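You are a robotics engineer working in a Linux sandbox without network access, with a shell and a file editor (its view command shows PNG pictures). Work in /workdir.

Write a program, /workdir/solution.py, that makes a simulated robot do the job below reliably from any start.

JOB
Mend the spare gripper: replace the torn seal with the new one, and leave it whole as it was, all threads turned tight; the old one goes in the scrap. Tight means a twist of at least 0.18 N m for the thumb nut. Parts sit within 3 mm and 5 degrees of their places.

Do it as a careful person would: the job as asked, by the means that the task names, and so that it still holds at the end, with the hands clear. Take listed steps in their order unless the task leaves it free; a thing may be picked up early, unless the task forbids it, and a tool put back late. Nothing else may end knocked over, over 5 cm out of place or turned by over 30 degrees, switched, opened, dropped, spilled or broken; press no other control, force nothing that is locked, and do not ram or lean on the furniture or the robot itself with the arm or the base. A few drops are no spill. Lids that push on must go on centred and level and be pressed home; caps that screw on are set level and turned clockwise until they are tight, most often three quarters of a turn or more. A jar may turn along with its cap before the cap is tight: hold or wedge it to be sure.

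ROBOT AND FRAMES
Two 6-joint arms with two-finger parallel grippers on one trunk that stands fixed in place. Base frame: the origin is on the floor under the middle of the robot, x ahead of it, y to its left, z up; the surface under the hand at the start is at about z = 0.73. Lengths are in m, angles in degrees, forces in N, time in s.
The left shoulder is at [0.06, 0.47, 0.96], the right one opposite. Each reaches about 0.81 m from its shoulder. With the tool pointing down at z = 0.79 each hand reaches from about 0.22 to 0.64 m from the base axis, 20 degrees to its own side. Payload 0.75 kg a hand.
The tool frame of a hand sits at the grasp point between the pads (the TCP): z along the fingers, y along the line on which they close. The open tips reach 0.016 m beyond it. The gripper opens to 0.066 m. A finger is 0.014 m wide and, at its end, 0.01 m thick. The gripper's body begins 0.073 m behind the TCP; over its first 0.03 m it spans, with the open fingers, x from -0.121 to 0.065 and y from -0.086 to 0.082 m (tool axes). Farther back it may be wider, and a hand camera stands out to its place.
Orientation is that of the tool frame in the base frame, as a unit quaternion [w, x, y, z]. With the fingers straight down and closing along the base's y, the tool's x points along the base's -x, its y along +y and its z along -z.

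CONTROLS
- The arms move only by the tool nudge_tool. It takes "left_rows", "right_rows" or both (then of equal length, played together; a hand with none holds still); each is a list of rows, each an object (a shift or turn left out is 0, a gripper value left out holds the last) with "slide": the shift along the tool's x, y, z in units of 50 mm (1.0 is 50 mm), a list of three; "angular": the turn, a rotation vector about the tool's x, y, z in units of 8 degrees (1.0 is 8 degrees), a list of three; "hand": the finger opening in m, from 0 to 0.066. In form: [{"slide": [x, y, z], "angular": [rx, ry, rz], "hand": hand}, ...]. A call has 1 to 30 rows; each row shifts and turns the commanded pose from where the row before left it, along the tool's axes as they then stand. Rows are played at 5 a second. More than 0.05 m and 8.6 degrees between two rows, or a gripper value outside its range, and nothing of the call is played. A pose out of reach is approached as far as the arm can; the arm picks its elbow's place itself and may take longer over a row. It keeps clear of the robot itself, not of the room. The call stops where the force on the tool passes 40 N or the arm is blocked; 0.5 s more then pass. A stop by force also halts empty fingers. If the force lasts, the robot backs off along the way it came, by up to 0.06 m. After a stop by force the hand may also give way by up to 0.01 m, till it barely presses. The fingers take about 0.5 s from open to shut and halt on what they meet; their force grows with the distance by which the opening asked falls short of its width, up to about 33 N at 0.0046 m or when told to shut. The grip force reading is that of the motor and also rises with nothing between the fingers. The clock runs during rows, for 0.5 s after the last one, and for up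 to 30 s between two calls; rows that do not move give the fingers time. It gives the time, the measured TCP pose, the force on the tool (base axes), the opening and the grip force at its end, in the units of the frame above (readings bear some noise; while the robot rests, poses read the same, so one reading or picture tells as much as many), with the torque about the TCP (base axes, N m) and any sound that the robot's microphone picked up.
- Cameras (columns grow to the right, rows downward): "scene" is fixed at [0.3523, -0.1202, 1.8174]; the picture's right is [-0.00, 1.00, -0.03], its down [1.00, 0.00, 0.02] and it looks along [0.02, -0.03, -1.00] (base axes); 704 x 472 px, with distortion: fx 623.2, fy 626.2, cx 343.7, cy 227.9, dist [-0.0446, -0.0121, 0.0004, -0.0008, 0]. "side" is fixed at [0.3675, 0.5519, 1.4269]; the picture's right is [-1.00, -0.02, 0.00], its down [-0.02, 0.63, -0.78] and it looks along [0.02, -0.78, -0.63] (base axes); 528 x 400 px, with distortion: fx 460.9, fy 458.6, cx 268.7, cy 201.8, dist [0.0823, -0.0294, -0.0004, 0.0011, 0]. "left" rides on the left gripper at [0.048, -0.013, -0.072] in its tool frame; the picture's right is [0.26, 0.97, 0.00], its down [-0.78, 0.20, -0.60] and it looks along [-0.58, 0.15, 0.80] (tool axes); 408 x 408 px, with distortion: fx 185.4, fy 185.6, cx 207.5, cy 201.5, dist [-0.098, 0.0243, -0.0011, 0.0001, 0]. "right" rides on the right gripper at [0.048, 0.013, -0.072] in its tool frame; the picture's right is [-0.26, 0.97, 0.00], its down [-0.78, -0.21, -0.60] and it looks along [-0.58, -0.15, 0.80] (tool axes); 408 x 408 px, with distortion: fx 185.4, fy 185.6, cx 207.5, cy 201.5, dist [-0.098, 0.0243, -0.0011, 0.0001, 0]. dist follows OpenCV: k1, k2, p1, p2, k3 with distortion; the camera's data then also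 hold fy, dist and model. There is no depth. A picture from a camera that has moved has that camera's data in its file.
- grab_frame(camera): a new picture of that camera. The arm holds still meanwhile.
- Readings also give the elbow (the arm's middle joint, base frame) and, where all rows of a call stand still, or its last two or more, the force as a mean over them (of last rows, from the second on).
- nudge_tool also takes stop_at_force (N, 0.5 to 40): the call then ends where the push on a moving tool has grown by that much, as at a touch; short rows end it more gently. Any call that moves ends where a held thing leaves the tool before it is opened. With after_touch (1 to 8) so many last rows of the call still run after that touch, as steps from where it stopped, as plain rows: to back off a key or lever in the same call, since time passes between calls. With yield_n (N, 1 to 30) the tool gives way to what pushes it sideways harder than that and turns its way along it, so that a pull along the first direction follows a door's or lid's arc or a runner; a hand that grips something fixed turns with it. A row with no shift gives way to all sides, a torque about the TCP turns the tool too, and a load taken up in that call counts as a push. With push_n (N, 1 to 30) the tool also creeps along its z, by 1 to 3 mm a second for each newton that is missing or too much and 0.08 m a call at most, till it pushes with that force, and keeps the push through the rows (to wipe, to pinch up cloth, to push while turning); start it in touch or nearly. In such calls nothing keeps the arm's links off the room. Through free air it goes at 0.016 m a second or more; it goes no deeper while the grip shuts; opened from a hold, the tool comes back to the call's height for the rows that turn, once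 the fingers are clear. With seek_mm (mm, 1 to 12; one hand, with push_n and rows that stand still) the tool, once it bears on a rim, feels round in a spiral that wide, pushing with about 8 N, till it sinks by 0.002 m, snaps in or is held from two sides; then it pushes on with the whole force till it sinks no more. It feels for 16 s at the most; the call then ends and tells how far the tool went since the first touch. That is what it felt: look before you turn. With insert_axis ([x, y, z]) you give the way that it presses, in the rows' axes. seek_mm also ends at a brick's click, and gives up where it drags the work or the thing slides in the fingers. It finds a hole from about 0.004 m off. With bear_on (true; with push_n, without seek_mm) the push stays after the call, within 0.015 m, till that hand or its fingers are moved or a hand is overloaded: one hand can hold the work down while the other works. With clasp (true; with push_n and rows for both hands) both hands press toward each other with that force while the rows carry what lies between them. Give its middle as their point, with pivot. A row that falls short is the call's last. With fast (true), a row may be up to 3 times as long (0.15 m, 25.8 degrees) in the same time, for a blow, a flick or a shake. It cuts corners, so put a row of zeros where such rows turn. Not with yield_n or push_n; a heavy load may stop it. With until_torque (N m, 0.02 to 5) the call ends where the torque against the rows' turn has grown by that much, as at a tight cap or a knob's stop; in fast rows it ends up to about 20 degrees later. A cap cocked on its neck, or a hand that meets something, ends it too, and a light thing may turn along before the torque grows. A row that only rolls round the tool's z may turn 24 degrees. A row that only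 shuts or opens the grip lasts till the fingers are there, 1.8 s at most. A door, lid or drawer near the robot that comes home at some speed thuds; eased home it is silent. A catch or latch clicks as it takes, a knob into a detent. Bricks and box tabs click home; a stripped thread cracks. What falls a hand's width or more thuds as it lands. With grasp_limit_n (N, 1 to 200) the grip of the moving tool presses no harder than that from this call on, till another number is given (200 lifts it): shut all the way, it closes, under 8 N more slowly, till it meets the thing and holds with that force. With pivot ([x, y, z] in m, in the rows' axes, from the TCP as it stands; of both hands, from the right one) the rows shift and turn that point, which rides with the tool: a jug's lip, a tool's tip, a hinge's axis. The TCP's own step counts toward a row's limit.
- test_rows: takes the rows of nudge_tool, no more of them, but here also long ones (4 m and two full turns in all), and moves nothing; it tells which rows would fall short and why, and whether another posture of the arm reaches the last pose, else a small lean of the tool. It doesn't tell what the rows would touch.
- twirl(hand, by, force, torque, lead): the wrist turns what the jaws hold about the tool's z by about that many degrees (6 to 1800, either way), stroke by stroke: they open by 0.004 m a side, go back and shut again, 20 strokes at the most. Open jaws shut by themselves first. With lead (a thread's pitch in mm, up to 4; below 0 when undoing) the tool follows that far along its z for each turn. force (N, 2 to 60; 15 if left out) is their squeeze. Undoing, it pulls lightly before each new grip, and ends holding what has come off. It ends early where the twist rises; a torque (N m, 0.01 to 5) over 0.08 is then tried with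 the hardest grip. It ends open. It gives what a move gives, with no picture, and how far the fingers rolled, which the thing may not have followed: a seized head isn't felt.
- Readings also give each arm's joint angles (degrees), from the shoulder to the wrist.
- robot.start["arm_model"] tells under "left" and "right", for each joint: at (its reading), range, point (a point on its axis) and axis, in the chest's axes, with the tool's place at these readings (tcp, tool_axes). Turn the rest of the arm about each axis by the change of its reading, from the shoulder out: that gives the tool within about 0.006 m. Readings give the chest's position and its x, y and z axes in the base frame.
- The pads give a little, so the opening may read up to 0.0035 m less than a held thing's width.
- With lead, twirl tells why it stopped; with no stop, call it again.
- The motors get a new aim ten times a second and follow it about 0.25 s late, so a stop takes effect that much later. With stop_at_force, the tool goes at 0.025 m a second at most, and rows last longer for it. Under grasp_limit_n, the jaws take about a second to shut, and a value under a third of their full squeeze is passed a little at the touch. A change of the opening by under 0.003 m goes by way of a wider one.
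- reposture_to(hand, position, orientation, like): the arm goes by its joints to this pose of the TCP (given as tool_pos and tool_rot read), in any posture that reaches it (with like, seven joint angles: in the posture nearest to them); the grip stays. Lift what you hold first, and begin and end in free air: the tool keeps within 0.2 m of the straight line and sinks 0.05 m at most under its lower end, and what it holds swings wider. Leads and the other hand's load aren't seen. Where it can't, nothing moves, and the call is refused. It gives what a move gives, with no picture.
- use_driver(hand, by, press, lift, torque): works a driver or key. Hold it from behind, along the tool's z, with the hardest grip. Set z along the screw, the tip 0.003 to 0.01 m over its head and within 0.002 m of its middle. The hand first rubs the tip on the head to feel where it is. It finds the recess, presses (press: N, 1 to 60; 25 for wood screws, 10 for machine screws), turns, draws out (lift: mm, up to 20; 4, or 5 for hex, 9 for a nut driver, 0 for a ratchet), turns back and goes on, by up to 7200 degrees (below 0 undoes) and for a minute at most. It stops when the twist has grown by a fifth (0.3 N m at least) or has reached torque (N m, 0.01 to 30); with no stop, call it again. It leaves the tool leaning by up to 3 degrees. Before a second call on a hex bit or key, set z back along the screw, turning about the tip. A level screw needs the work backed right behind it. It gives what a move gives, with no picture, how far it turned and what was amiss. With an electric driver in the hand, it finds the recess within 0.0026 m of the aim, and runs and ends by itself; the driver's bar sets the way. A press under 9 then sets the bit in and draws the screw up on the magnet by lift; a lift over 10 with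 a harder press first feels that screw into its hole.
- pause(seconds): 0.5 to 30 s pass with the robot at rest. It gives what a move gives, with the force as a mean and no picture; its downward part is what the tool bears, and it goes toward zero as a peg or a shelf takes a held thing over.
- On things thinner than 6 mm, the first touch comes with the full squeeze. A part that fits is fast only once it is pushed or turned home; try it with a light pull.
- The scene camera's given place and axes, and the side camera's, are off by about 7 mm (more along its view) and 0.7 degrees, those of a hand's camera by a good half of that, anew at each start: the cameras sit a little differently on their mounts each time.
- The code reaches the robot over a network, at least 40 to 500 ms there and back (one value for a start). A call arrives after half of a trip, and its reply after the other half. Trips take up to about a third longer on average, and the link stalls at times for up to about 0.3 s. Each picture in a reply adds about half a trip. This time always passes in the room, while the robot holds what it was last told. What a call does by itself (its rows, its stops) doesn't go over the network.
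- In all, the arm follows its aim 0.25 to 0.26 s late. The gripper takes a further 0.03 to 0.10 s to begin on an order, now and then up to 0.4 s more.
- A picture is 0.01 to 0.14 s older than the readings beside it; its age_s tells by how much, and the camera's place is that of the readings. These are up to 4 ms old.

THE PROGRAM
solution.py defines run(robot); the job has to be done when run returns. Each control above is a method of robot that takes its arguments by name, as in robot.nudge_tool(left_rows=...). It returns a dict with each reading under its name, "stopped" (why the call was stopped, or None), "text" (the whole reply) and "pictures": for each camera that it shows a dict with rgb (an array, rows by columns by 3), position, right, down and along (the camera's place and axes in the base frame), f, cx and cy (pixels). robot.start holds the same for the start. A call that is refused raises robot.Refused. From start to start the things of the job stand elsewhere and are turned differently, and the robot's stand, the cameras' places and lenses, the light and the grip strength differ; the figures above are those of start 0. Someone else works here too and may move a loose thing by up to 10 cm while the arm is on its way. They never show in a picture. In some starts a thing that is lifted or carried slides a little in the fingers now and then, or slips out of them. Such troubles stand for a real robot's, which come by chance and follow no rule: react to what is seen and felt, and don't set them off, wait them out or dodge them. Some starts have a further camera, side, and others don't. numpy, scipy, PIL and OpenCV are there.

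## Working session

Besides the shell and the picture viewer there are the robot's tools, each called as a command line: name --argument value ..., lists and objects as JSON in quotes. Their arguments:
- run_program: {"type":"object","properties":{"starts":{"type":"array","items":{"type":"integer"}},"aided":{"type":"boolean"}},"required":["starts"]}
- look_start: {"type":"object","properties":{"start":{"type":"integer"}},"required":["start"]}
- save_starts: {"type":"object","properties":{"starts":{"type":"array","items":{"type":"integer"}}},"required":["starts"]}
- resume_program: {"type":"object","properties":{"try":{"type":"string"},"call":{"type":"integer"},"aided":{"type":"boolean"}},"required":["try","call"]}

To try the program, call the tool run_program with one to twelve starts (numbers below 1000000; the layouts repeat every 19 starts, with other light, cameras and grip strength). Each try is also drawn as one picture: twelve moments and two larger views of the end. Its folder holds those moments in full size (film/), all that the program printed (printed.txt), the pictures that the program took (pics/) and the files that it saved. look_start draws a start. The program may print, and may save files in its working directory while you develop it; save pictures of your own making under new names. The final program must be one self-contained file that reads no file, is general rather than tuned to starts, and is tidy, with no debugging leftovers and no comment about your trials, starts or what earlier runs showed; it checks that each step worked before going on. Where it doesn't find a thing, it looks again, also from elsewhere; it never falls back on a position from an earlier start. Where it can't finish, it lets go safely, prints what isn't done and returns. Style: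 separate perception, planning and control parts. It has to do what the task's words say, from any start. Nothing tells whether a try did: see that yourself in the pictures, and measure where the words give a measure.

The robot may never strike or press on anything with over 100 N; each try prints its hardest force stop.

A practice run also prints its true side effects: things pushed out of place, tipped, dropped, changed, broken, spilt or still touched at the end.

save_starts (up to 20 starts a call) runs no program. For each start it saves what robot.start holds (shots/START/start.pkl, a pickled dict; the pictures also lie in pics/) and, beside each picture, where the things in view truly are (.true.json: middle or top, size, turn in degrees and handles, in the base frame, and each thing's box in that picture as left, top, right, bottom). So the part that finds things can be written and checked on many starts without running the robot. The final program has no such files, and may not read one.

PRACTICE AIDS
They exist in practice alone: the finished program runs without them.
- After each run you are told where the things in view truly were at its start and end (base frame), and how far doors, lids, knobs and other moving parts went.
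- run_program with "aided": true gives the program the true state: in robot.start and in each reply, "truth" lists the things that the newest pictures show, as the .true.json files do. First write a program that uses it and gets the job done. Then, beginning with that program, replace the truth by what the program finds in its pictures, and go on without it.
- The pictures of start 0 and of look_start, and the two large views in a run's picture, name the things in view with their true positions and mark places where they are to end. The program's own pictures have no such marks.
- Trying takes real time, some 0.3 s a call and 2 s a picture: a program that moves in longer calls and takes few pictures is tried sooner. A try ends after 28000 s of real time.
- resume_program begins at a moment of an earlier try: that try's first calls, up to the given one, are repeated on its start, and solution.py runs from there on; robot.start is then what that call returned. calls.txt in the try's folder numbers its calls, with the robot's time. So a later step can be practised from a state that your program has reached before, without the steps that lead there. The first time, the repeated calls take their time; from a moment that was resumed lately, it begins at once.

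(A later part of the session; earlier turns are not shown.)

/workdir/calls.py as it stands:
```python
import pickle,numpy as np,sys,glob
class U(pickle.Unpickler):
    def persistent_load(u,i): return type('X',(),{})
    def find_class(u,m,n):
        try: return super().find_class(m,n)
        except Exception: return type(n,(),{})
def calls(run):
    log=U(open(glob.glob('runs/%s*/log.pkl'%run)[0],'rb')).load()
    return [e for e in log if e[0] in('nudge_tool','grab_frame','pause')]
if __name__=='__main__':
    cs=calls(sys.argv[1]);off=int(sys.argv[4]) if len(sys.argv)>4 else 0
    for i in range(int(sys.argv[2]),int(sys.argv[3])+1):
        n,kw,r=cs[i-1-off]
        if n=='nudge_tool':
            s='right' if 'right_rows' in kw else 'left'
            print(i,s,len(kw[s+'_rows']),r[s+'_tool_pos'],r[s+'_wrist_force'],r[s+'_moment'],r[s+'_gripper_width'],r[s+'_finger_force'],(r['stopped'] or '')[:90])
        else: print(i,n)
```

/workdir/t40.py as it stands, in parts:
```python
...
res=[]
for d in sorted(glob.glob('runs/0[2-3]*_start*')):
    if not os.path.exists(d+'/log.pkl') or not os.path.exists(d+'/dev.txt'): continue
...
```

run_program --starts '[116,16,107,25,120,3,136,137]' --aided true

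```text
start 116: the program ran to its end; ended at 1035 s after 403 calls; force stops 0; side effects: none; picture: runs/041_start116/film.png
truly, at the start (base frame, m): seal middle [0.375, 0.037, 0.749], turned -87.0 degrees; cover plate middle [0.364, -0.18, 0.856], turned -90.0 degrees; thumb nut middle [0.364, -0.117, 0.869], turned -90.0 degrees; gripper finger middle [0.364, -0.157, 0.901], turned -90.0 degrees; thumb nut middle [0.364, -0.243, 0.869], turned -90.0 degrees; gripper finger middle [0.364, -0.203, 0.901], turned 90.0 degrees; torn seal middle [0.364, -0.18, 0.847], turned -90.0 degrees; scrap top [0.454, -0.45, 0.733], turned -90.0 degrees; seal block middle [0.375, 0.037, 0.737], turned -87.0 degrees; scrap tray middle [0.454, -0.45, 0.745], turned -90.0 degrees; leaflet middle [0.654, -0.135, 0.863], turned -85.0 degrees
truly, at the end (base frame, m): seal middle [0.365, -0.179, 0.847], turned -90.0 degrees; cover plate middle [0.364, -0.179, 0.856], turned -90.0 degrees; thumb nut middle [0.364, -0.117, 0.869], turned -120.0 degrees; gripper finger middle [0.364, -0.157, 0.901], turned -90.0 degrees; thumb nut middle [0.364, -0.243, 0.869], turned -138.0 degrees; gripper finger middle [0.364, -0.203, 0.901], turned 90.0 degrees; torn seal middle [0.46, -0.452, 0.739], turned -91.0 degrees; scrap top [0.462, -0.449, 0.733], turned -90.0 degrees; scrap tray middle [0.462, -0.449, 0.745], turned -90.0 degrees; seal block middle [0.375, 0.037, 0.737], turned -87.0 degrees

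start 16: the program ran to its end; ended at 1178 s after 463 calls; force stops 0; side effects: none; picture: runs/041_start16/film.png
truly, at the start (base frame, m): seal middle [0.509, 0.111, 0.749], turned -89.0 degrees; cover plate middle [0.414, -0.13, 0.856], turned -90.0 degrees; thumb nut middle [0.414, -0.067, 0.869], turned -90.0 degrees; gripper finger middle [0.414, -0.107, 0.901], turned -90.0 degrees; thumb nut middle [0.414, -0.193, 0.869], turned -90.0 degrees; gripper finger middle [0.414, -0.153, 0.901], turned 90.0 degrees; torn seal middle [0.414, -0.13, 0.847], turned -90.0 degrees; scrap top [0.504, -0.4, 0.733], turned -90.0 degrees; seal block middle [0.509, 0.111, 0.737], turned -89.0 degrees; scrap tray middle [0.504, -0.4, 0.745], turned -90.0 degrees; leaflet middle [0.716, -0.101, 0.863], turned -87.0 degrees
truly, at the end (base frame, m): seal middle [0.415, -0.129, 0.847], turned -90.0 degrees; cover plate middle [0.414, -0.13, 0.856], turned -90.0 degrees; thumb nut middle [0.414, -0.067, 0.869], turned -114.0 degrees; gripper finger middle [0.414, -0.107, 0.901], turned -90.0 degrees; thumb nut middle [0.414, -0.193, 0.869], turned -62.0 degrees; gripper finger middle [0.414, -0.153, 0.901], turned 90.0 degrees; torn seal middle [0.507, -0.399, 0.739], turned -90.0 degrees; scrap top [0.507, -0.4, 0.733], turned -90.0 degrees; garnish board middle [0.349, 0.445, 0.803], turned 0.0 degrees; board block middle [0.349, 0.49, 0.743], turned -90.0 degrees; beaker middle [0.514, 0.445, 0.771], turned 90.0 degrees; scrap tray middle [0.507, -0.4, 0.745], turned -90.0 degrees; beaker middle [0.514, 0.545, 0.771], turned 90.0 degrees; seal block middle [0.508, 0.111, 0.737], turned -89.0 degrees
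trying again: the new seal lies otherwise than planned
trying again: the jaws did not close well on the thumb nut

start 107: the program ran to its end; ended at 1041 s after 339 calls; force stops 1, the hardest at 43 N; side effects: none; picture: runs/041_start107/film.png
truly, at the start (base frame, m): seal middle [0.354, 0.119, 0.749], turned -78.0 degrees; cover plate middle [0.364, -0.13, 0.856], turned -90.0 degrees; thumb nut middle [0.364, -0.067, 0.869], turned -90.0 degrees; gripper finger middle [0.364, -0.107, 0.901], turned -90.0 degrees; thumb nut middle [0.364, -0.193, 0.869], turned -90.0 degrees; gripper finger middle [0.364, -0.153, 0.901], turned 90.0 degrees; torn seal middle [0.364, -0.13, 0.847], turned -90.0 degrees; scrap top [0.454, -0.4, 0.733], turned -90.0 degrees; seal block middle [0.354, 0.119, 0.737], turned -78.0 degrees; scrap tray middle [0.454, -0.4, 0.745], turned -90.0 degrees; leaflet middle [0.645, -0.199, 0.863], turned -87.0 degrees
truly, at the end (base frame, m): seal middle [0.365, -0.129, 0.847], turned -90.0 degrees; cover plate middle [0.235, -0.216, 0.734], turned -89.0 degrees; thumb nut middle [0.568, -0.502, 0.738], turned -138.0 degrees; gripper finger middle [0.487, -0.218, 0.769], turned 122.0 degrees; thumb nut middle [0.308, -0.439, 0.738], turned -97.0 degrees; gripper finger middle [0.336, -0.513, 0.769], turned 31.0 degrees; torn seal middle [0.466, -0.401, 0.739], turned -91.0 degrees; scrap top [0.464, -0.4, 0.733], turned -90.0 degrees; garnish board middle [0.299, 0.445, 0.803], turned 0.0 degrees; garnish board middle [0.299, 0.49, 0.803], turned 0.0 degrees; garnish board middle [0.299, 0.535, 0.803], turned 0.0 degrees; beaker middle [0.464, 0.445, 0.771], turned 90.0 degrees; board block middle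 [0.299, 0.49, 0.743], turned -90.0 degrees; scrap tray middle [0.464, -0.4, 0.745], turned -90.0 degrees; beaker middle [0.464, 0.545, 0.771], turned 90.0 degrees; seal block middle [0.354, 0.119, 0.737], turned -77.0 degrees
trying again: the cover plate is not where it was
trying again: the cover plate cannot be pushed that way
trying again: there is no way to take the cover plate
trying again: there is no way to take the cover plate
trying again: the cover plate is not where it was
trying again: there is no way to take the cover plate
trying again: there is no way to take the cover plate
trying again: there is no way to take the cover plate
trying again: there is no way to take the cover plate
trying again: there is no way to take the cover plate
trying again: there is no way to take the cover plate
trying again: there is no way to take the cover plate
trying again: there is no way to take the cover plate
trying again: there is no way to take the cover plate
trying again: there is no way to take the cover plate
trying again: there is no way to take the cover plate
trying again: there is no way to take the cover plate
trying again: there is no way to take the cover plate
stopped: the cover plate could not be brought to the seat
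not done: cover plate to the seat
not done: thumb nut to the seat
not done: thumb nut to the seat
not done: finger to the seat
not done: finger to the seat

start 25: the program ran to its end; ended at 1068 s after 484 calls; force stops 0; side effects: none; picture: runs/041_start25/film.png
truly, at the start (base frame, m): seal middle [0.378, 0.046, 0.749], turned -55.0 degrees; cover plate middle [0.414, -0.13, 0.856], turned -90.0 degrees; thumb nut middle [0.414, -0.067, 0.869], turned -90.0 degrees; gripper finger middle [0.414, -0.107, 0.901], turned -90.0 degrees; thumb nut middle [0.414, -0.193, 0.869], turned -90.0 degrees; gripper finger middle [0.414, -0.153, 0.901], turned 90.0 degrees; torn seal middle [0.414, -0.13, 0.847], turned -90.0 degrees; scrap top [0.504, -0.4, 0.733], turned -90.0 degrees; garnish board middle [0.349, 0.535, 0.803], turned 0.0 degrees; garnish board middle [0.349, 0.49, 0.803], turned 0.0 degrees; beaker middle [0.514, 0.545, 0.771], turned 90.0 degrees; garnish board middle [0.349, 0.445, 0.803], turned 0.0 degrees; board block middle [0.349, 0.49, 0.743], turned -90.0 degrees; beaker middle [0.514, 0.445, 0.771], turned 90.0 degrees; leaflet middle [0.713, 0.79, 0.863], turned -90.0 degrees; cup peg middle [0.324, 1.014, 0.795], turned -90.0 degrees
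truly, at the end (base frame, m): seal middle [0.415, -0.129, 0.847], turned -90.0 degrees; cover plate middle [0.415, -0.129, 0.856], turned -90.0 degrees; thumb nut middle [0.414, -0.067, 0.869], turned -117.0 degrees; gripper finger middle [0.414, -0.107, 0.901], turned -89.0 degrees; thumb nut middle [0.414, -0.193, 0.869], turned -52.0 degrees; gripper finger middle [0.414, -0.153, 0.901], turned 90.0 degrees; torn seal middle [0.506, -0.398, 0.739], turned -90.0 degrees; scrap top [0.51, -0.4, 0.733], turned -90.0 degrees; garnish board middle [0.349, 0.445, 0.803], turned 0.0 degrees; garnish board middle [0.349, 0.49, 0.803], turned 0.0 degrees; garnish board middle [0.349, 0.535, 0.803], turned 0.0 degrees; board block middle [0.349, 0.49, 0.743], turned -90.0 degrees; beaker middle [0.514, 0.445, 0.771], turned 90.0 degrees; scrap tray middle [0.51, -0.4, 0.745], turned -90.0 degrees; beaker middle [0.514, 0.545, 0.771], turned 90.0 degrees; seal block middle [0.378, 0.045, 0.737], turned -55.0 degrees
trying again: the jaws did not close well on the thumb nut
trying again: the jaws did not close well on the thumb nut
trying again: the jaws did not close well on the thumb nut

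start 120: the program ran to its end; ended at 1149 s after 546 calls; force stops 0; side effects: none; picture: runs/041_start120/film.png
truly, at the start (base frame, m): seal middle [0.378, 0.046, 0.749], turned -55.0 degrees; cover plate middle [0.414, -0.13, 0.856], turned -90.0 degrees; thumb nut middle [0.414, -0.067, 0.869], turned -90.0 degrees; gripper finger middle [0.414, -0.107, 0.901], turned -90.0 degrees; thumb nut middle [0.414, -0.193, 0.869], turned -90.0 degrees; gripper finger middle [0.414, -0.153, 0.901], turned 90.0 degrees; torn seal middle [0.414, -0.13, 0.847], turned -90.0 degrees; scrap top [0.504, -0.4, 0.733], turned -90.0 degrees; seal block middle [0.378, 0.046, 0.737], turned -55.0 degrees
truly, at the end (base frame, m): seal middle [0.413, -0.131, 0.847], turned -90.0 degrees; cover plate middle [0.415, -0.129, 0.856], turned -90.0 degrees; thumb nut middle [0.414, -0.067, 0.869], turned -113.0 degrees; gripper finger middle [0.414, -0.107, 0.901], turned -90.0 degrees; thumb nut middle [0.414, -0.193, 0.869], turned 81.0 degrees; gripper finger middle [0.414, -0.153, 0.901], turned 90.0 degrees; torn seal middle [0.501, -0.398, 0.739], turned -91.0 degrees; scrap top [0.497, -0.4, 0.733], turned -90.0 degrees; garnish board middle [0.349, 0.445, 0.803], turned 0.0 degrees; garnish board middle [0.349, 0.49, 0.803], turned 0.0 degrees; board block middle [0.349, 0.49, 0.743], turned -90.0 degrees; beaker middle [0.514, 0.445, 0.771], turned 90.0 degrees; scrap tray middle [0.497, -0.4, 0.745], turned -90.0 degrees; seal block middle [0.379, 0.046, 0.737], turned -55.0 degrees
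trying again: the jaws did not close well on the thumb nut
trying again: the jaws did not close well on the thumb nut
trying again: the jaws did not close well on the thumb nut
trying again: the thumb nut is not where it was

start 3: the program ran to its end; ended at 897 s after 393 calls; force stops 0; side effects: none; picture: runs/041_start3/film.png
truly, at the start (base frame, m): seal middle [0.303, 0.013, 0.749], turned -54.0 degrees; cover plate middle [0.364, -0.18, 0.856], turned -90.0 degrees; thumb nut middle [0.364, -0.117, 0.869], turned -90.0 degrees; gripper finger middle [0.364, -0.157, 0.901], turned -90.0 degrees; thumb nut middle [0.364, -0.243, 0.869], turned -90.0 degrees; gripper finger middle [0.364, -0.203, 0.901], turned 90.0 degrees; torn seal middle [0.364, -0.18, 0.847], turned -90.0 degrees; scrap top [0.454, -0.45, 0.733], turned -90.0 degrees; garnish board middle [0.299, 0.485, 0.803], turned 0.0 degrees; garnish board middle [0.299, 0.44, 0.803], turned 0.0 degrees; garnish board middle [0.299, 0.395, 0.803], turned 0.0 degrees; beaker middle [0.464, 0.495, 0.771], turned 90.0 degrees; beaker middle [0.464, 0.395, 0.771], turned 90.0 degrees; board block middle [0.299, 0.44, 0.743], turned -90.0 degrees; scrap tray middle [0.454, -0.45, 0.745], turned -90.0 degrees; leaflet middle [0.663, 0.74, 0.863], turned -90.0 degrees
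truly, at the end (base frame, m): seal middle [0.363, -0.181, 0.847], turned -90.0 degrees; cover plate middle [0.364, -0.18, 0.856], turned -90.0 degrees; thumb nut middle [0.364, -0.117, 0.869], turned -105.0 degrees; gripper finger middle [0.364, -0.157, 0.901], turned -89.0 degrees; thumb nut middle [0.364, -0.243, 0.869], turned 149.0 degrees; gripper finger middle [0.364, -0.203, 0.901], turned 90.0 degrees; torn seal middle [0.453, -0.449, 0.739], turned -89.0 degrees; scrap top [0.45, -0.45, 0.733], turned -90.0 degrees; garnish board middle [0.299, 0.395, 0.803], turned 0.0 degrees; garnish board middle [0.299, 0.44, 0.803], turned 0.0 degrees; garnish board middle [0.299, 0.485, 0.803], turned 0.0 degrees; board block middle [0.299, 0.44, 0.743], turned -90.0 degrees; beaker middle [0.464, 0.395, 0.771], turned 90.0 degrees; beaker middle [0.464, 0.495, 0.771], turned 90.0 degrees; scrap tray middle [0.45, -0.45, 0.745], turned -90.0 degrees

start 136: the program ran to its end; ended at 1394 s after 517 calls; force stops 0; side effects: none; picture: runs/041_start136/film.png
truly, at the start (base frame, m): seal middle [0.303, 0.013, 0.749], turned -54.0 degrees; cover plate middle [0.364, -0.18, 0.856], turned -90.0 degrees; thumb nut middle [0.364, -0.117, 0.869], turned -90.0 degrees; gripper finger middle [0.364, -0.157, 0.901], turned -90.0 degrees; thumb nut middle [0.364, -0.243, 0.869], turned -90.0 degrees; gripper finger middle [0.364, -0.203, 0.901], turned 90.0 degrees; torn seal middle [0.364, -0.18, 0.847], turned -90.0 degrees; scrap top [0.454, -0.45, 0.733], turned -90.0 degrees; seal block middle [0.303, 0.013, 0.737], turned -54.0 degrees; scrap tray middle [0.454, -0.45, 0.745], turned -90.0 degrees; leaflet middle [0.646, -0.166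, 0.863], turned -95.0 degrees
truly, at the end (base frame, m): seal middle [0.365, -0.179, 0.847], turned -90.0 degrees; cover plate middle [0.365, -0.179, 0.856], turned -90.0 degrees; thumb nut middle [0.364, -0.117, 0.869], turned -129.0 degrees; gripper finger middle [0.364, -0.157, 0.901], turned -88.0 degrees; thumb nut middle [0.364, -0.243, 0.869], turned -105.0 degrees; gripper finger middle [0.364, -0.203, 0.901], turned 90.0 degrees; torn seal middle [0.464, -0.45, 0.739], turned -91.0 degrees; scrap top [0.461, -0.45, 0.733], turned -90.0 degrees; scrap tray middle [0.461, -0.45, 0.745], turned -90.0 degrees
trying again: the finger does not go on
trying again: the finger does not go on
trying again: the finger does not go on

start 137: the program ran to its end; ended at 1102 s after 429 calls; force stops 0; side effects: none; picture: runs/041_start137/film.png
truly, at the start (base frame, m): seal middle [0.396, 0.103, 0.749], turned -78.0 degrees; cover plate middle [0.414, -0.13, 0.856], turned -90.0 degrees; thumb nut middle [0.414, -0.067, 0.869], turned -90.0 degrees; gripper finger middle [0.414, -0.107, 0.901], turned -90.0 degrees; thumb nut middle [0.414, -0.193, 0.869], turned -90.0 degrees; gripper finger middle [0.414, -0.153, 0.901], turned 90.0 degrees; torn seal middle [0.414, -0.13, 0.847], turned -90.0 degrees; scrap top [0.504, -0.4, 0.733], turned -90.0 degrees; seal block middle [0.396, 0.103, 0.737], turned -78.0 degrees; leaflet middle [0.675, -0.042, 0.863], turned -86.0 degrees; scrap tray middle [0.504, -0.4, 0.745], turned -90.0 degrees; garnish board middle [0.349, 0.445, 0.803], turned 0.0 degrees
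truly, at the end (base frame, m): seal middle [0.413, -0.13, 0.847], turned -90.0 degrees; cover plate middle [0.415, -0.129, 0.856], turned -90.0 degrees; thumb nut middle [0.414, -0.067, 0.869], turned -74.0 degrees; gripper finger middle [0.414, -0.107, 0.901], turned -89.0 degrees; thumb nut middle [0.414, -0.193, 0.869], turned -124.0 degrees; gripper finger middle [0.414, -0.153, 0.901], turned 91.0 degrees; torn seal middle [0.507, -0.4, 0.739], turned -90.0 degrees; scrap top [0.503, -0.399, 0.733], turned -90.0 degrees; scrap tray middle [0.503, -0.399, 0.745], turned -90.0 degrees; seal block middle [0.396, 0.103, 0.737], turned -78.0 degrees
```

```bash
cd /workdir; diff -q src tmp/src_040; sed -i "s/runs\/0\[2-3\]\*_start\*/runs\/04[1-9]_start*/" t40.py; python3 t40.py; for s in 16 25 120; do echo == $s; grep -B5 "did not close well" runs/041_start$s/dev.txt | cut -c1-170; done
```

```text
Files src/h_skills.py and tmp/src_040/h_skills.py differ
041_start116 230 z 0.875->0.869 tilt 0 d yaw  -22 wrist 6.14 tw 0.35 8
041_start116 308 z 0.875->0.869 tilt 0 d yaw  -42 wrist 6.16 tw 0.39 8
041_start120 248 z 0.875->0.869 tilt 0 d yaw  -23 wrist 6.17 tw 0.39 12
runs/041_start120 320 no placed nut 24
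runs/041_start120 345 no placed nut 29
runs/041_start120 371 no placed nut 321
041_start120 454 z 0.875->0.869 tilt 0 d yaw  -25 wrist 6.13 tw 0.36 8
041_start136 237 z 0.875->0.869 tilt 0 d yaw  -24 wrist 6.07 tw 0.37 7
041_start136 316 z 0.875->0.869 tilt 0 d yaw  -30 wrist 6.07 tw 0.42 7
041_start137 233 z 0.875->0.869 tilt 0 d yaw    6 wrist 7.14 tw 0.42 18
041_start137 330 z 0.875->0.869 tilt 0 d yaw  -24 wrist 6.11 tw 0.36 6
041_start16  246 z 0.875->0.869 tilt 0 d yaw  -24 wrist 6.09 tw 0.42 13
runs/041_start16 319 no placed nut 44
041_start16  380 z 0.875->0.869 tilt 0 d yaw  -25 wrist 6.12 tw 0.34 8
041_start25  236 z 0.875->0.869 tilt 0 d yaw  -24 wrist 6.89 tw 0.36 10
runs/041_start25 305 no placed nut 27
runs/041_start25 332 no placed nut 32
runs/041_start25 358 no placed nut 3
041_start25  401 z 0.875->0.869 tilt 0 d yaw  -27 wrist 6.11 tw 0.40 7
041_start3   222 z 0.875->0.869 tilt 0 d yaw  -27 wrist 6.18 tw 0.47 15
041_start3   309 z 0.875->0.869 tilt 0 d yaw  -24 wrist 6.06 tw 0.38 6
== 16
 300  781   roll 3 q5 -134 twist 0.043 (415.0 -60.7 157.2 yaw -177 lean 1) F [-3.2 -3.9 -0.7] w 23.5
 301  782   roll 3 q5 -132 twist 0.309 (414.8 -60.7 157.3 yaw -179 lean 1) F [-3.7 -4.6  0.5] w 23.5
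 302  784   roll 3 q5 -130 twist 0.396 (414.5 -61.0 157.2 yaw 179 lean 1) F [-4.3 -5.  -0.3] w 23.6
 305  788   settle False 2 miss [2.0 1.4 9.2 | 0.7 -0.6 2.6]
 307  791   grip 0.0 tool (412.9 -58.6 161.8 yaw -155 lean 1) part  F [-3.2 -2.1 -2.3] w 0.0
 307  791 >>> trying again: the jaws did not close well on the thumb nut
== 25
 288  661   roll 3 q5 -120 twist 0.033 (426.3 -64.4 161.2 yaw 167 lean 1) F [3.8 4.  0.6] w 0.1
 289  667   roll 200 q5 79 twist -0.021 (427.3 -66.1 161.3 yaw -33 lean 1) F [0.2 0.2 0.4] w 0.1
 290  670   roll 76 q5 155 twist 0.002 (427.1 -66.1 161.5 yaw -108 lean 1) F [ 1.   0.6 -0.4] w 0.1
 293  674   settle False 2 miss [1.3 0.8 12.2 | 0.8 -0.8 -0.0]
 295  679   grip 0.0 tool (420.9 -60.3 166.2 yaw -157 lean 3) part  F [ 0.8  1.3 -0.4] w 0.2
 295  679 >>> trying again: the jaws did not close well on the thumb nut
--
 313  705   roll 3 q5 -133 twist 0.350 (422.2 -62.7 152.3 yaw -179 lean 0) F [1.5 0.5 1.8] w 23.9
 314  706   roll 3 q5 -131 twist 0.390 (422.2 -62.8 152.3 yaw 178 lean 0) F [ 1.  -0.6  0.9] w 24.0
 315  707   roll 3 q5 -128 twist 0.446 (422.4 -62.9 152.3 yaw 175 lean 0) F [-0.8 -1.7  0. ] w 24.0
 318  711   settle False 2 miss [3.0 3.0 10.2 | 1.1 -1.0 1.6]
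 320  713   grip 0.0 tool (421.6 -59.6 163.3 yaw -157 lean 1) part  F [-2.6 -3.1 -1.4] w 0.2
 320  713 >>> trying again: the jaws did not close well on the thumb nut
--
 339  741   roll 3 q5 -126 twist 0.147 (422.0 -63.2 151.4 yaw 174 lean 1) F [3.3 3.5 3. ] w 23.7
 340  742   roll 3 q5 -125 twist 0.315 (422.1 -63.2 151.4 yaw 172 lean 1) F [3.  1.8 2.2] w 23.7
 341  742   roll 3 q5 -123 twist 0.443 (422.2 -63.4 151.4 yaw 170 lean 1) F [1.6 1.4 1.5] w 23.8
 344  746   settle False 2 miss [0.4 2.0 10.1 | 0.9 -0.7 1.8]
 346  749   grip 0.0 tool (420.1 -60.1 163.6 yaw -157 lean 0) part  F [-3.8 -4.  -1.6] w 0.0
 346  749 >>> trying again: the jaws did not close well on the thumb nut
== 120
 301  677   roll 3 q5 -138 twist 0.178 (425.4 -64.1 158.8 yaw -176 lean 2) F [1.6 0.2 1. ] w 23.9
 302  678   roll 3 q5 -136 twist 0.340 (425.5 -64.2 158.8 yaw -177 lean 2) F [-0.3 -0.5 -0.3] w 23.9
 303  678   roll 3 q5 -133 twist 0.392 (425.7 -64.3 158.8 yaw -180 lean 2) F [ 1.1 -0.3 -0.3] w 23.9
 306  683   settle False 2 miss [1.1 1.4 9.3 | 0.7 -0.7 1.8]
 308  685   grip 0.0 tool (420.7 -62.4 162.3 yaw -158 lean 1) part  F [2.3 3.2 0.3] w 0.0
 308  685 >>> trying again: the jaws did not close well on the thumb nut
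--
 326  713   roll 3 q5 -135 twist 0.140 (422.3 -64.5 150.4 yaw -177 lean 1) F [2.8 3.2 3.4] w 24.0
 327  714   roll 3 q5 -134 twist 0.372 (422.4 -64.5 150.5 yaw -179 lean 1) F [ 1.4  0.4 -0.4] w 24.0
 328  714   roll 3 q5 -131 twist 0.441 (422.5 -64.6 150.5 yaw 179 lean 1) F [2.1 0.6 0.3] w 24.0
 331  719   settle False 2 miss [2.2 1.5 7.8 | -0.2 -0.7 2.1]
 333  721   grip 0.0 tool (420.8 -60.9 163.6 yaw -157 lean 2) part  F [-3.7 -3.3 -0.4] w 0.4
 333  721 >>> trying again: the jaws did not close well on the thumb nut
--
 352  749   roll 3 q5 -130 twist 0.124 (422.6 -64.8 153.9 yaw 177 lean 0) F [-1.2 -3.1 -0.1] w 23.8
 353  749   roll 3 q5 -128 twist 0.356 (422.5 -64.8 153.9 yaw 176 lean 1) F [5.5 3.8 3.8] w 23.8
 354  750   roll 3 q5 -126 twist 0.456 (422.6 -65.0 153.8 yaw 173 lean 1) F [5.7 4.2 2.9] w 23.9
 357  754   settle False 2 miss [0.6 1.2 8.0 | 0.4 -0.5 1.9]
 359  756   grip 0.0 tool (421.2 -61.1 162.4 yaw -157 lean 1) part  F [4.6 5.2 0.8] w 0.1
 359  756 >>> trying again: the jaws did not close well on the thumb nut
```

```bash
cd /workdir; grep -n "BRING" runs/041_start107/dev.txt; awk '/BRING cover plate seat/{f=1} f' runs/041_start107/dev.txt | head -70 | cut -c1-210
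```

```text
14:  16   41 BRING finger table
26:  29   76 BRING finger table
37:  40  102 BRING thumb nut table
73:  98  236 BRING thumb nut table
105: 148  358 BRING cover plate table
116: 160  385 BRING torn seal tray
130: 173  413 BRING new seal seat
161: 208  495 BRING cover plate seat
 208  495 BRING cover plate seat
 208  495  plan right final cost 0.12 from (302.4 -317.3 -1.1 yaw -0 tilt 0) tool (302.4 -317.3 15.4 yaw -90 lean 0) to (358.3 -132.0 120.9 yaw -0 tilt 0) tool (358.3 -132.0 137.4 yaw -90 lean 0) 0.0s
 209  500   went right (301.5 -321.0 55.2 yaw -90 lean 0) miss [-0.82 -3.67  1.25] F [-1.9 -0.8 -0.7]
 210  500   search p26 scrap tray () None m0.90/n20 m0.89/n18 m0.50/n18  0.1s
 210  500   locate p26 cover plate None m0.11/n327 expected (302.4 -317.3 0.1 yaw -0 tilt 0) true-bel [-58.37  56.31  -0.61] tilt 0
 210  500 >>> trying again: the cover plate is not where it was
 211  505   went right (302.5 -315.0 199.2 yaw 0 lean 1) miss [0.18 2.29 0.23] F [0.3 0.  0.4]
 212  505   search p27 cover plate (False,) (237.5 -262.5 -1.5 yaw -4 tilt 0) m1.00/n327 m0.44/n336 m0.43/n340 true-bel [6.48 1.51 1.01] tilt 0 0.7s
 212  505  plan NONE 0.0s
 212  505  push right jaws (237.5 -262.5 -1.5 yaw -4 tilt 0) (243.5 -367.1 18.9 yaw -0 lean 20) (243.5 -328.1 18.9 yaw -0 lean 20) 3.0s
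 213  512   went right (257.8 -367.7 60.1 yaw 0 lean 20) miss [-1.07 -0.6  -1.08] F [-2.3 -1.4  0.5]
 214  512   locate p28 cover plate (238.2 -263.1 -0.1 yaw -5 tilt 0) m1.00/n240 [0.7 -0.5 1.5 | 0.0 0.0 -0.2] true-bel [ 5.81  2.09 -0.45] tilt 0
 216  517   ! stopped in row 8 (right hand): the force on the tool passed its limit at 43 N (the readings are from after the stop); the commanded pose is now the measured one None
 216  517 >>> trying again: the cover plate cannot be pushed that way
 219  525   went right (237.8 -222.4 200.7 yaw 0 lean 1) miss [-0.41  1.66  1.76] F [ 0.2  0.2 -1.6]
 220  525   search p29 cover plate (True,) (237.5 -261.4 -2.6 yaw 177 tilt 0) m0.99/n340 m0.99/n340 m0.99/n340 true-bel [7.48 4.35 2.13] tilt 0 5.7s
 220  525  plan NONE 0.0s
 220  525  push right jaws (237.5 -261.4 -2.6 yaw 177 tilt 0) (293.0 -351.0 18.4 yaw 30 lean 10) (273.5 -317.2 18.4 yaw 30 lean 10) 3.6s
 221  538   went right (299.9 -344.5 63.1 yaw 30 lean 10) miss [0.07 2.56 0.41] F [ 2.4  1.1 -0.8]
 222  538   locate p30 cover plate (238.7 -258.7 0.3 yaw 177 tilt 0) m1.00/n280 [-1.1 -2.7 3.0 | 0.0 0.0 -0.1] true-bel [ 6.26  1.7  -0.83] tilt 0
 226  553   went right (358.3 -134.5 268.8 yaw 0 lean 0) miss [-0.   -2.45 -0.16] F [0.  0.4 0.4]
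 227  553   search p31 cover plate (True,) (234.4 -255.3 -2.6 yaw -5 tilt 0) m0.98/n339 m0.98/n339 m0.98/n339 true-bel [7.57 1.28 2.14] tilt 0 5.9s
 227  553  plan NONE 0.0s
 227  553  push right jaws (234.4 -255.3 -2.6 yaw -5 tilt 0) (268.0 -357.6 18.9 yaw 15 lean 20) (257.9 -319.9 18.9 yaw 15 lean 20) 2.7s
 228  566   went right (283.8 -350.0 60.8 yaw 15 lean 20) miss [ 0.97  3.66 -0.35] F [ 1.5  1.2 -0.7]
 229  566   locate p32 cover plate (236.1 -256.4 1.1 yaw -5 tilt 2) m1.00/n270 [1.7 -0.9 3.8 | -0.5 -2.0 -0.4] true-bel [ 6.1   2.31 -1.64] tilt 0
 233  580   went right (224.4 -219.9 200.5 yaw 0 lean 0) miss [ 1.37 -1.19  1.5 ] F [-0.1  0.9  0.4]
 234  580   search p33 cover plate (True,) (226.9 -230.5 -2.9 yaw -6 tilt 0) m0.98/n340 m0.98/n340 m0.98/n340 true-bel [6.08 4.54 2.37] tilt 0 7.0s
 234  580  plan NONE 0.0s
 234  580  push right rake (226.9 -230.5 -2.9 yaw -6 tilt 0) (240.5 -133.6 80.5 yaw -90 lean 10) (240.5 -172.6 80.5 yaw -90 lean 10) 2.4s
 235  595   went right (469.7 -214.6 125.1 yaw 121 lean 0) miss [-0.54  0.09  1.62] F [-3.  -1.4 -0.2]
 236  595   search p34 scrap tray () None   0.0s
 236  595   locate p34 finger (471.0 -220.0 -1.1 yaw -149 tilt 0) m0.71/n136 [2.0 -2.1 0.0 | 0.0 0.0 -0.0] true-bel [5.71 0.76 0.8 ] tilt 0
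 239  601   grip 0.0 tool (468.1 -213.8 77.3 yaw 120 lean 0) part  F [3.9 1.3 0.1] w 18.8
 241  610   went right (247.8 -134.0 124.6 yaw -90 lean 10) miss [-0.45 -0.39 -0.25] F [-1.4 -3.6 -0.1]
 242  610   locate p35 cover plate (227.0 -230.6 -2.7 yaw -6 tilt 0) m0.79/n119 [0.1 -0.0 0.2 | 0.0 0.0 -0.4] true-bel [6.02 4.58 2.19] tilt 0
 242  610   hold p35 True m0.80/n115 [-0.4 -0.7 1.2 | -0.3 0.3 -0.7] true-bel [6.92 5.22 1.76] tilt 10
 247  629   went right (470.9 -215.8 91.3 yaw 121 lean 0) miss [ 0.37 -0.6   1.25] F [-4.7 -3.2 -0.5]
 249  633   let go (477.1 -219.5 0.1 yaw -150 tilt 1) F [-4.6 -2.1  4.4]
 250  635   grip 29.5 tool (473.5 -213.7 77.1 yaw 121 lean 1) part  F [-0.5  0.3  1.4] w 29.8
 252  638   locate p36 finger (477.8 -222.2 -1.1 yaw -149 tilt 0) m0.66/n157 [0.4 2.7 -1.2 | 0.0 0.0 0.9] true-bel [5.   1.99 0.8 ] tilt 0
 253  643   went right (280.1 -365.0 197.1 yaw -0 lean 0) miss [-1.88 -0.12 -1.82] F [-2.9 -0.4 -1.8]
 254  643   search p37 cover plate (True,) (229.9 -249.6 -2.4 yaw 177 tilt 0) m0.99/n323 m0.99/n323 m0.99/n323 true-bel [6.11 0.57 1.87] tilt 0 7.8s
 254  643  plan NONE 0.0s
 254  643  push right jaws (229.9 -249.6 -2.4 yaw 177 tilt 0) (232.9 -353.7 18.7 yaw -0 lean 32) (232.9 -314.7 18.7 yaw -0 lean 32) 2.4s
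 255  657   went right (259.5 -351.9 56.3 yaw -0 lean 32) miss [ 2.75  1.71 -0.62] F [0.8 0.9 0. ]
 256  657   locate p38 cover plate (230.8 -250.7 1.1 yaw 177 tilt 2) m1.00/n253 [-0.9 1.1 3.5 | 0.6 2.1 -0.2] true-bel [ 5.39  1.62 -1.63] tilt 0
 260  671   went right (220.8 -309.2 198.2 yaw 0 lean 0) miss [-2.16 -2.3  -0.71] F [1.5 0.8 0.4]
 261  671   search p39 cover plate (True,) (227.0 -223.0 -2.7 yaw -2 tilt 3) m0.99/n340 m0.99/n340 m0.99/n340 true-bel [5.83 3.95 2.23] tilt 0 6.9s
 261  671  plan NONE 0.0s
 261  671  push right rake (227.0 -223.0 -2.7 yaw -2 tilt 3) (240.7 -318.7 80.5 yaw 90 lean 10) (240.7 -279.7 80.5 yaw 90 lean 10) 2.4s
 262  686   went right (472.9 -216.1 123.6 yaw 121 lean 0) miss [-1.19  0.17  0.15] F [-4.3 -1.9 -0.4]
 263  686   search p40 scrap tray () None   0.0s
 263  686   locate p40 finger (476.8 -220.1 -1.1 yaw -150 tilt 0) m0.65/n152 [-0.3 -2.3 0.0 | 0.0 0.0 -0.9] true-bel [ 5.89 -0.16  0.8 ] tilt 0
 265  690   settle True 1 miss [0.5 -0.5 -1.0 | 0.4 0.2 -0.1]
 267  694   settle True 1 miss [1.3 1.0 -0.6 | 0.5 -0.3 -0.2]
 268  695   grip 0.0 tool (474.7 -213.3 76.3 yaw 120 lean 0) part  F [ 4.8  2.2 -1. ] w 18.8
 269  700   went right (251.0 -318.0 124.7 yaw 90 lean 10) miss [ 2.48  0.68 -0.16] F [ 0.3  0.  -0.2]
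 270  700   locate p41 cover plate (227.6 -223.7 -1.4 yaw -2 tilt 0) m0.97/n107 [0.6 -0.7 1.4 | 0.7 -2.6 0.2] true-bel [5.41 4.72 0.87] tilt 0
 270  700   hold p41 True m0.81/n118 [0.2 -0.0 -0.9 | 0.8 -0.4 -1.9] true-bel [7.53 1.97 3.76] tilt 10
 272  705   settle True 1 miss [1.1 0.5 -0.4 | 0.0 -0.4 -0.2]
 275  715   went right (472.9 -220.1 89.8 yaw 123 lean 1) miss [-1.31 -2.61 -1.42] F [-3.2 -2.  -1.7]
 277  720   let go (480.1 -219.9 -1.4 yaw -149 tilt 0) F [-2.  -0.3 -0.4]
 278  721   grip 29.5 tool (476.2 -215.8 76.9 yaw 123 lean 1) part  F [ 0.5 -0.5 -1.2] w 29.7
 280  724   locate p42 finger (480.6 -220.7 -1.1 yaw -150 tilt 0) m0.70/n132 [-0.4 0.9 0.4 | 0.0 0.0 -0.8] true-bel [6.09 0.46 0.8 ] tilt 0
 281  730   went right (223.5 -187.1 276.9 yaw -0 lean 1) miss [ 0.5  -2.42 -2.07] F [ 0.4 -0.4 -1.3]
 282  730   search p43 cover plate (True,) (225.1 -199.2 -2.6 yaw 179 tilt 3) m0.98/n325 m0.98/n325 m0.98/n325 true-bel [7.69 4.25 2.13] tilt 0 8.3s
 282  730  plan NONE 0.0s
 282  730  push right rake (225.1 -199.2 -2.6 yaw 179 tilt 3) (238.9 -103.9 80.5 yaw -90 lean 10) (238.9 -142.9 80.5 yaw -90 lean 10) 2.7s
 283  747   went right (477.2 -213.2 126.7 yaw 120 lean 1) miss [0.04 1.43 3.24] F [ 0.5  0.8 -1.2]
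```

View /workdir/runs/041_start107/film.png

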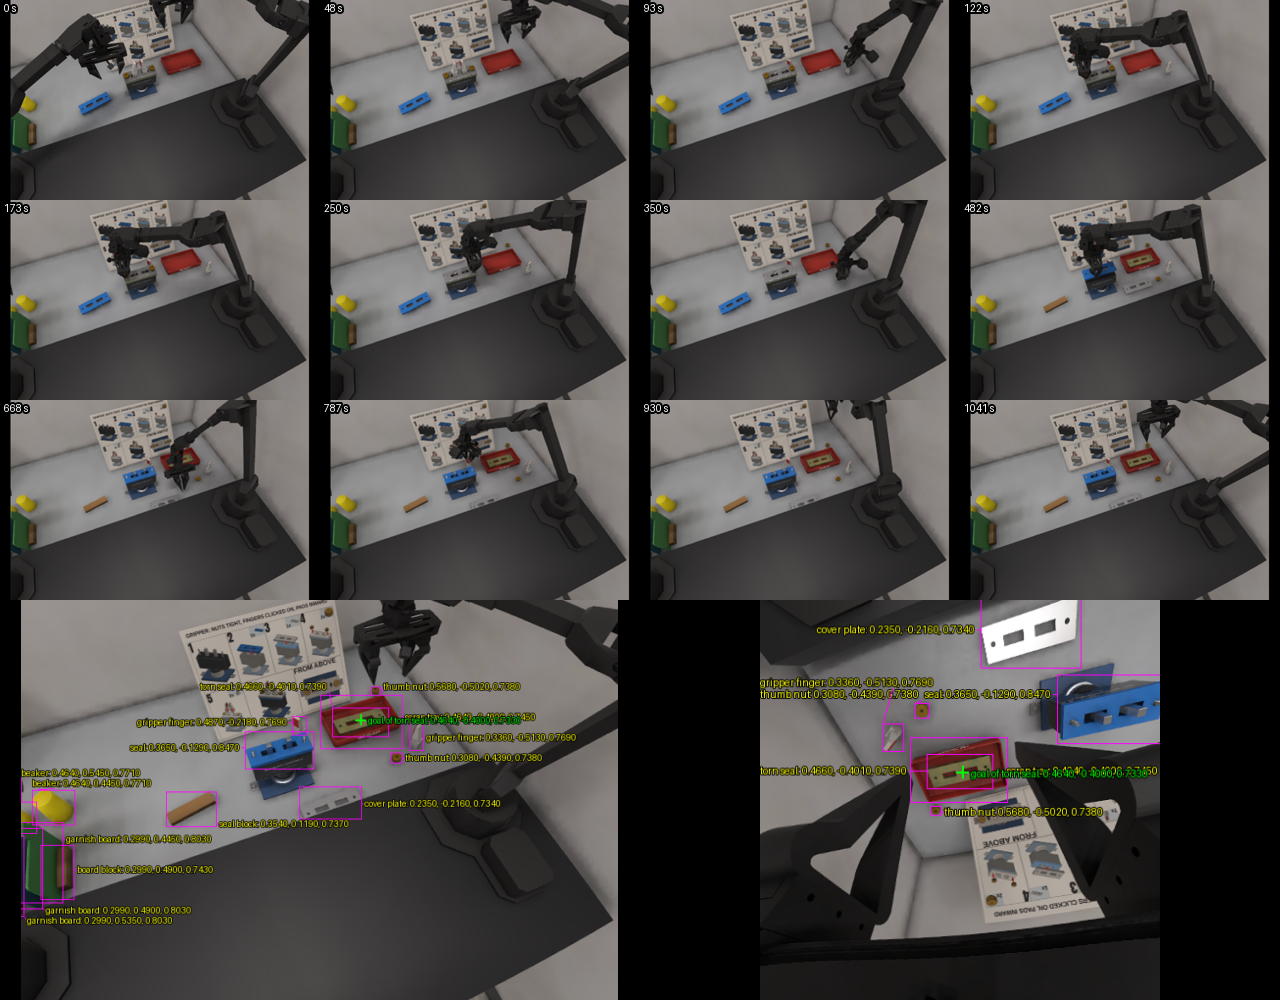

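```bash
cd /workdir; sed -n 1,200p src/g_arm.py
```

```text
# ----------------------------------------------------------------------------
# Control: one arm
# ----------------------------------------------------------------------------

class Trouble(Exception):
    """A step did not work."""


class Slipped(Trouble):
    """The held thing has left the jaws."""


class Missing(Exception):
    """A thing is nowhere to be seen."""


def reading_pose(reply, side):
    w, x, y, z = reply[side + "_tool_rot"]
    return pose(reply[side + "_tool_pos"], Rotation.from_quat([x, y, z, w]).as_matrix())


class Friction:
    """Kalman filter over how far each joint's command must lie from its reading: by its sag, and by its play either
    way. The rows are relative, so it also finds by how much the robot's command has drifted from the one kept here."""

    PLAY = np.array([0.14, 0.55, 0.36, 0.15, 0.19, 0.18]) * DEG
    STRAY = np.array([0.08, 0.2, 0.18, 0.08, 0.12, 0.1]) * DEG
    WEIGHT = np.array([-1.15, -0.3, -0.4, 0.55]) * DEG

    def __init__(self, linkage):
        self.linkage = linkage
        self.state = np.r_[np.zeros(6), self.PLAY, self.WEIGHT]
        self.covariance = np.diag(np.r_[self.STRAY, 0.22 * self.PLAY, np.full(4, 0.2 * DEG), np.zeros(6)] ** 2)

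    @staticmethod
    def slope(q, way):
        upper, fore = np.sin(q[1]), np.sin(q[1] + q[2])
        weight = np.zeros((6, 4))
        weight[1], weight[2, 2] = (upper, fore, 0, way[1] * max(upper, 0)), fore
        return np.c_[np.eye(6), np.diag(way), weight]

    def aim(self, q, way=np.zeros(6)):
        """The command that brings the joints, each moving its way, to these angles, or with no way lets them rest."""
        return q + self.slope(q, way) @ self.state

    def doubt_command(self, q, angles):
        lever = self.linkage.jacobian(q, np.zeros(3)) * angles
        self.covariance[-6:, -6:] += lever @ lever.T

    def learn(self, q, way, short, travel):
        """Takes in how far each joint fell short of its aim after a move in free air; returns the command's drift."""
        keep = np.r_[np.full(6, np.exp(-0.1 - travel / (10 * DEG))), np.ones(16)]
        P = self.covariance * np.outer(keep, keep)
        P[:6, :6] += np.diag((1 - keep[:6] ** 2) * self.STRAY ** 2)
        moved = np.abs(way) == 1
        slope = np.c_[self.slope(q, way), -np.linalg.inv(self.linkage.jacobian(q, np.zeros(3)))][moved]
        doubt = slope @ P @ slope.T + np.eye(moved.sum()) * (0.06 * DEG) ** 2
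        gain, limit = P @ slope.T @ np.linalg.inv(doubt), 3 * np.sqrt(np.diag(doubt))
        state = np.r_[self.state, np.zeros(6)]
        state = keep * state + gain @ np.clip(short[moved] + slope @ (state - keep * state), -limit, limit)
        state[6:12] = np.clip(state[6:12], 0.5 * self.PLAY, 1.8 * self.PLAY)
        self.state, self.covariance = state[:-6], P - gain @ slope @ P
        return step(state[-6:])


class Arm:
    """Moves one hand to true poses in spite of its joints' offsets, sag and friction."""

    def __init__(self, robot, side, linkage, calibration):
        self.robot, self.side, self.linkage, self.calibration = robot, side, linkage, calibration
        self.reply = robot.start
        self.given_mount = inv(reading_pose(self.reply, side)) @ Picture(robot.start["pictures"][side]).reported
        self.mount = self.given_mount
        self.friction = Friction(linkage)
        self.command = linkage.tool(self.friction.aim(self.q))
        self.friction.doubt_command(self.q, 0.7 * DEG)
        self.held = None
        self.heard = ""
        self.sightings = 0

    @property
    def q(self):
        return self.linkage.angles(reading_pose(self.reply, self.side))

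    @property
    def tool(self):
        return self.calibration.true_tool(self.side, self.q)

    @property
    def width(self):
        return self.reply[self.side + "_gripper_width"]

    @property
    def force(self):
        return np.array(self.reply[self.side + "_wrist_force"])

    @property
    def twist(self):
        """The torque that resists a clockwise roll."""
        return -reading_pose(self.reply, self.side)[:3, 2] @ self.reply[self.side + "_moment"]

    def angles_for(self, T):
        return self.calibration.angles_for(self.side, T)

    def look(self):
        return View(self, self.robot.grab_frame(camera=self.side)["pictures"][self.side])

    def send(self, rows, **options):
        """Plays rows of (twist, opening); returns why the arm stopped early, if it did."""
        for first in range(0, len(rows), 30):
            batch, command = [], self.command
            for move, opening in rows[first:first + 30]:
                batch.append({"slide": (move[:3] / 0.05).tolist(), "angular": (move[3:] / (8 * DEG)).tolist()})
                if opening is not None:
                    batch[-1]["hand"] = float(opening)
                command = command @ step(move)
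            self.reply = self.robot.nudge_tool(**{self.side + "_rows": batch}, **options)
            stopped = self.reply["stopped"]
            self.command = reading_pose(self.reply, self.side) if stopped else command
            self.friction.doubt_command(self.q, 1.5 * Friction.PLAY if stopped else 0.025 * DEG)
            self.heard += " " + str(self.reply.get("heard") or "")
            if self.held and (self.width < 6 * MM or "left the tool" in (stopped or "")):
                raise Slipped(f"the {self.held.thing.name} slipped out of the jaws")
            if stopped:
                return stopped
        return None

    def rows_to(self, aims, opening=None):
        """The rows that command these angles one after another."""
        rows, here = [], self.command
        for q in aims:
            target = self.linkage.tool(q)
            whole = gap(here, target)
            parts = int(np.ceil(max(np.linalg.norm(whole[:3]) / 0.048, np.linalg.norm(whole[3:]) / (8.4 * DEG), 1e-6)))
            for remaining in range(parts, 0, -1):
                move = gap(here, target) / remaining
                rows.append((move, None if rows else opening))
                here = here @ step(move)
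        return rows

    def follow(self, path, opening=None, free=True, **options):
        """Runs along a list of angles, leading each joint by its friction, and relaxes at the end."""
        start = here = self.q
        way, aims = np.zeros(6), []
        for q in path:
            way, here = np.clip(way + (q - here) / (0.05 * DEG), -1, 1), q
            aims.append(self.friction.aim(q, way))
        stopped = self.send(self.rows_to([*aims, aims[-1], aims[-1], self.friction.aim(here)], opening), **options)
        if free and not stopped:
            self.command = self.friction.learn(here, way, here - self.q, np.abs(here - start)[:3].max()) @ self.command
        return stopped

    def glide(self, *legs, **options):
        """Moves the tool along straight legs, each a pose and a pace per row, with eased corners and ends."""
        track = [self.tool]
        for T, pace in legs:
            track += trace(track[-1], T, self.angles_for, pace)
        return self.follow(eased(np.array([self.q, *map(self.angles_for, track[1:])])), **options)

    def relax(self, opening=None):
        """Takes the push off the hand where it stands, and then sets the jaws."""
        rows = self.rows_to([self.friction.aim(self.q)])
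        self.send(rows if opening is None else [*rows, (np.zeros(6), opening), (np.zeros(6), None)])

    def grip(self, opening):
        """Sets the jaws, a little higher up if their tips catch on what is under them; returns how wide they stand."""
        for _ in range(3):
            if not self.send([(np.zeros(6), opening), (np.zeros(6), None)]):
                return self.width
            self.sink(-1.5 * MM)
        raise Trouble(f"the {self.side} jaws are blocked")

    def roll(self, angle, rate=22 * DEG, **options):
        count = int(np.ceil(abs(angle) / rate))
        return self.send([(np.r_[np.zeros(5), angle / count], None)] * count, **options)

    def lever(self, point):
        """How a point of the tool moves, and the tool turns, with each joint."""
        return self.linkage.jacobian(self.q, apply(reading_pose(self.reply, self.side), point))

    def settle(self, T, point=(0, 0, 0), across=1.0 * MM, height=1.5 * MM, spin=1.0 * DEG, tries=3, free=True):
        """Brings a point of the tool to where it is with the tool at T, by the shoulder and the wrist if they can."""
        for left in range(tries, -1, -1):
            now = self.tool
            miss = np.r_[apply(T, point) - apply(now, point), rotvec(T[:3, :3] @ now[:3, :3].T)]
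            sideways, askew = np.linalg.norm(miss[:2]), np.linalg.norm(miss[3:5]) > 1.6 * DEG
            if sideways < across and abs(miss[2]) < height and abs(miss[5]) < spin and not askew:
                return True
            if not left:
                return False
            change = self.angles_for(T) - self.q
            if not askew and sideways < 3 * MM and abs(miss[2]) < 6 * MM:
                used = [True, True, abs(miss[2]) > 0.8 * height, abs(miss[5]) > 0.6 * spin]
                joints, axes = np.array([3, 4, 1, 5])[used], np.array([0, 1, 2, 5])[used]
                change = np.zeros(6)
                change[joints] = np.linalg.lstsq(self.lever(point)[np.ix_(axes, joints)], miss[axes], rcond=None)[0]
            if self.follow([self.q + change], free=free):
                return False
```

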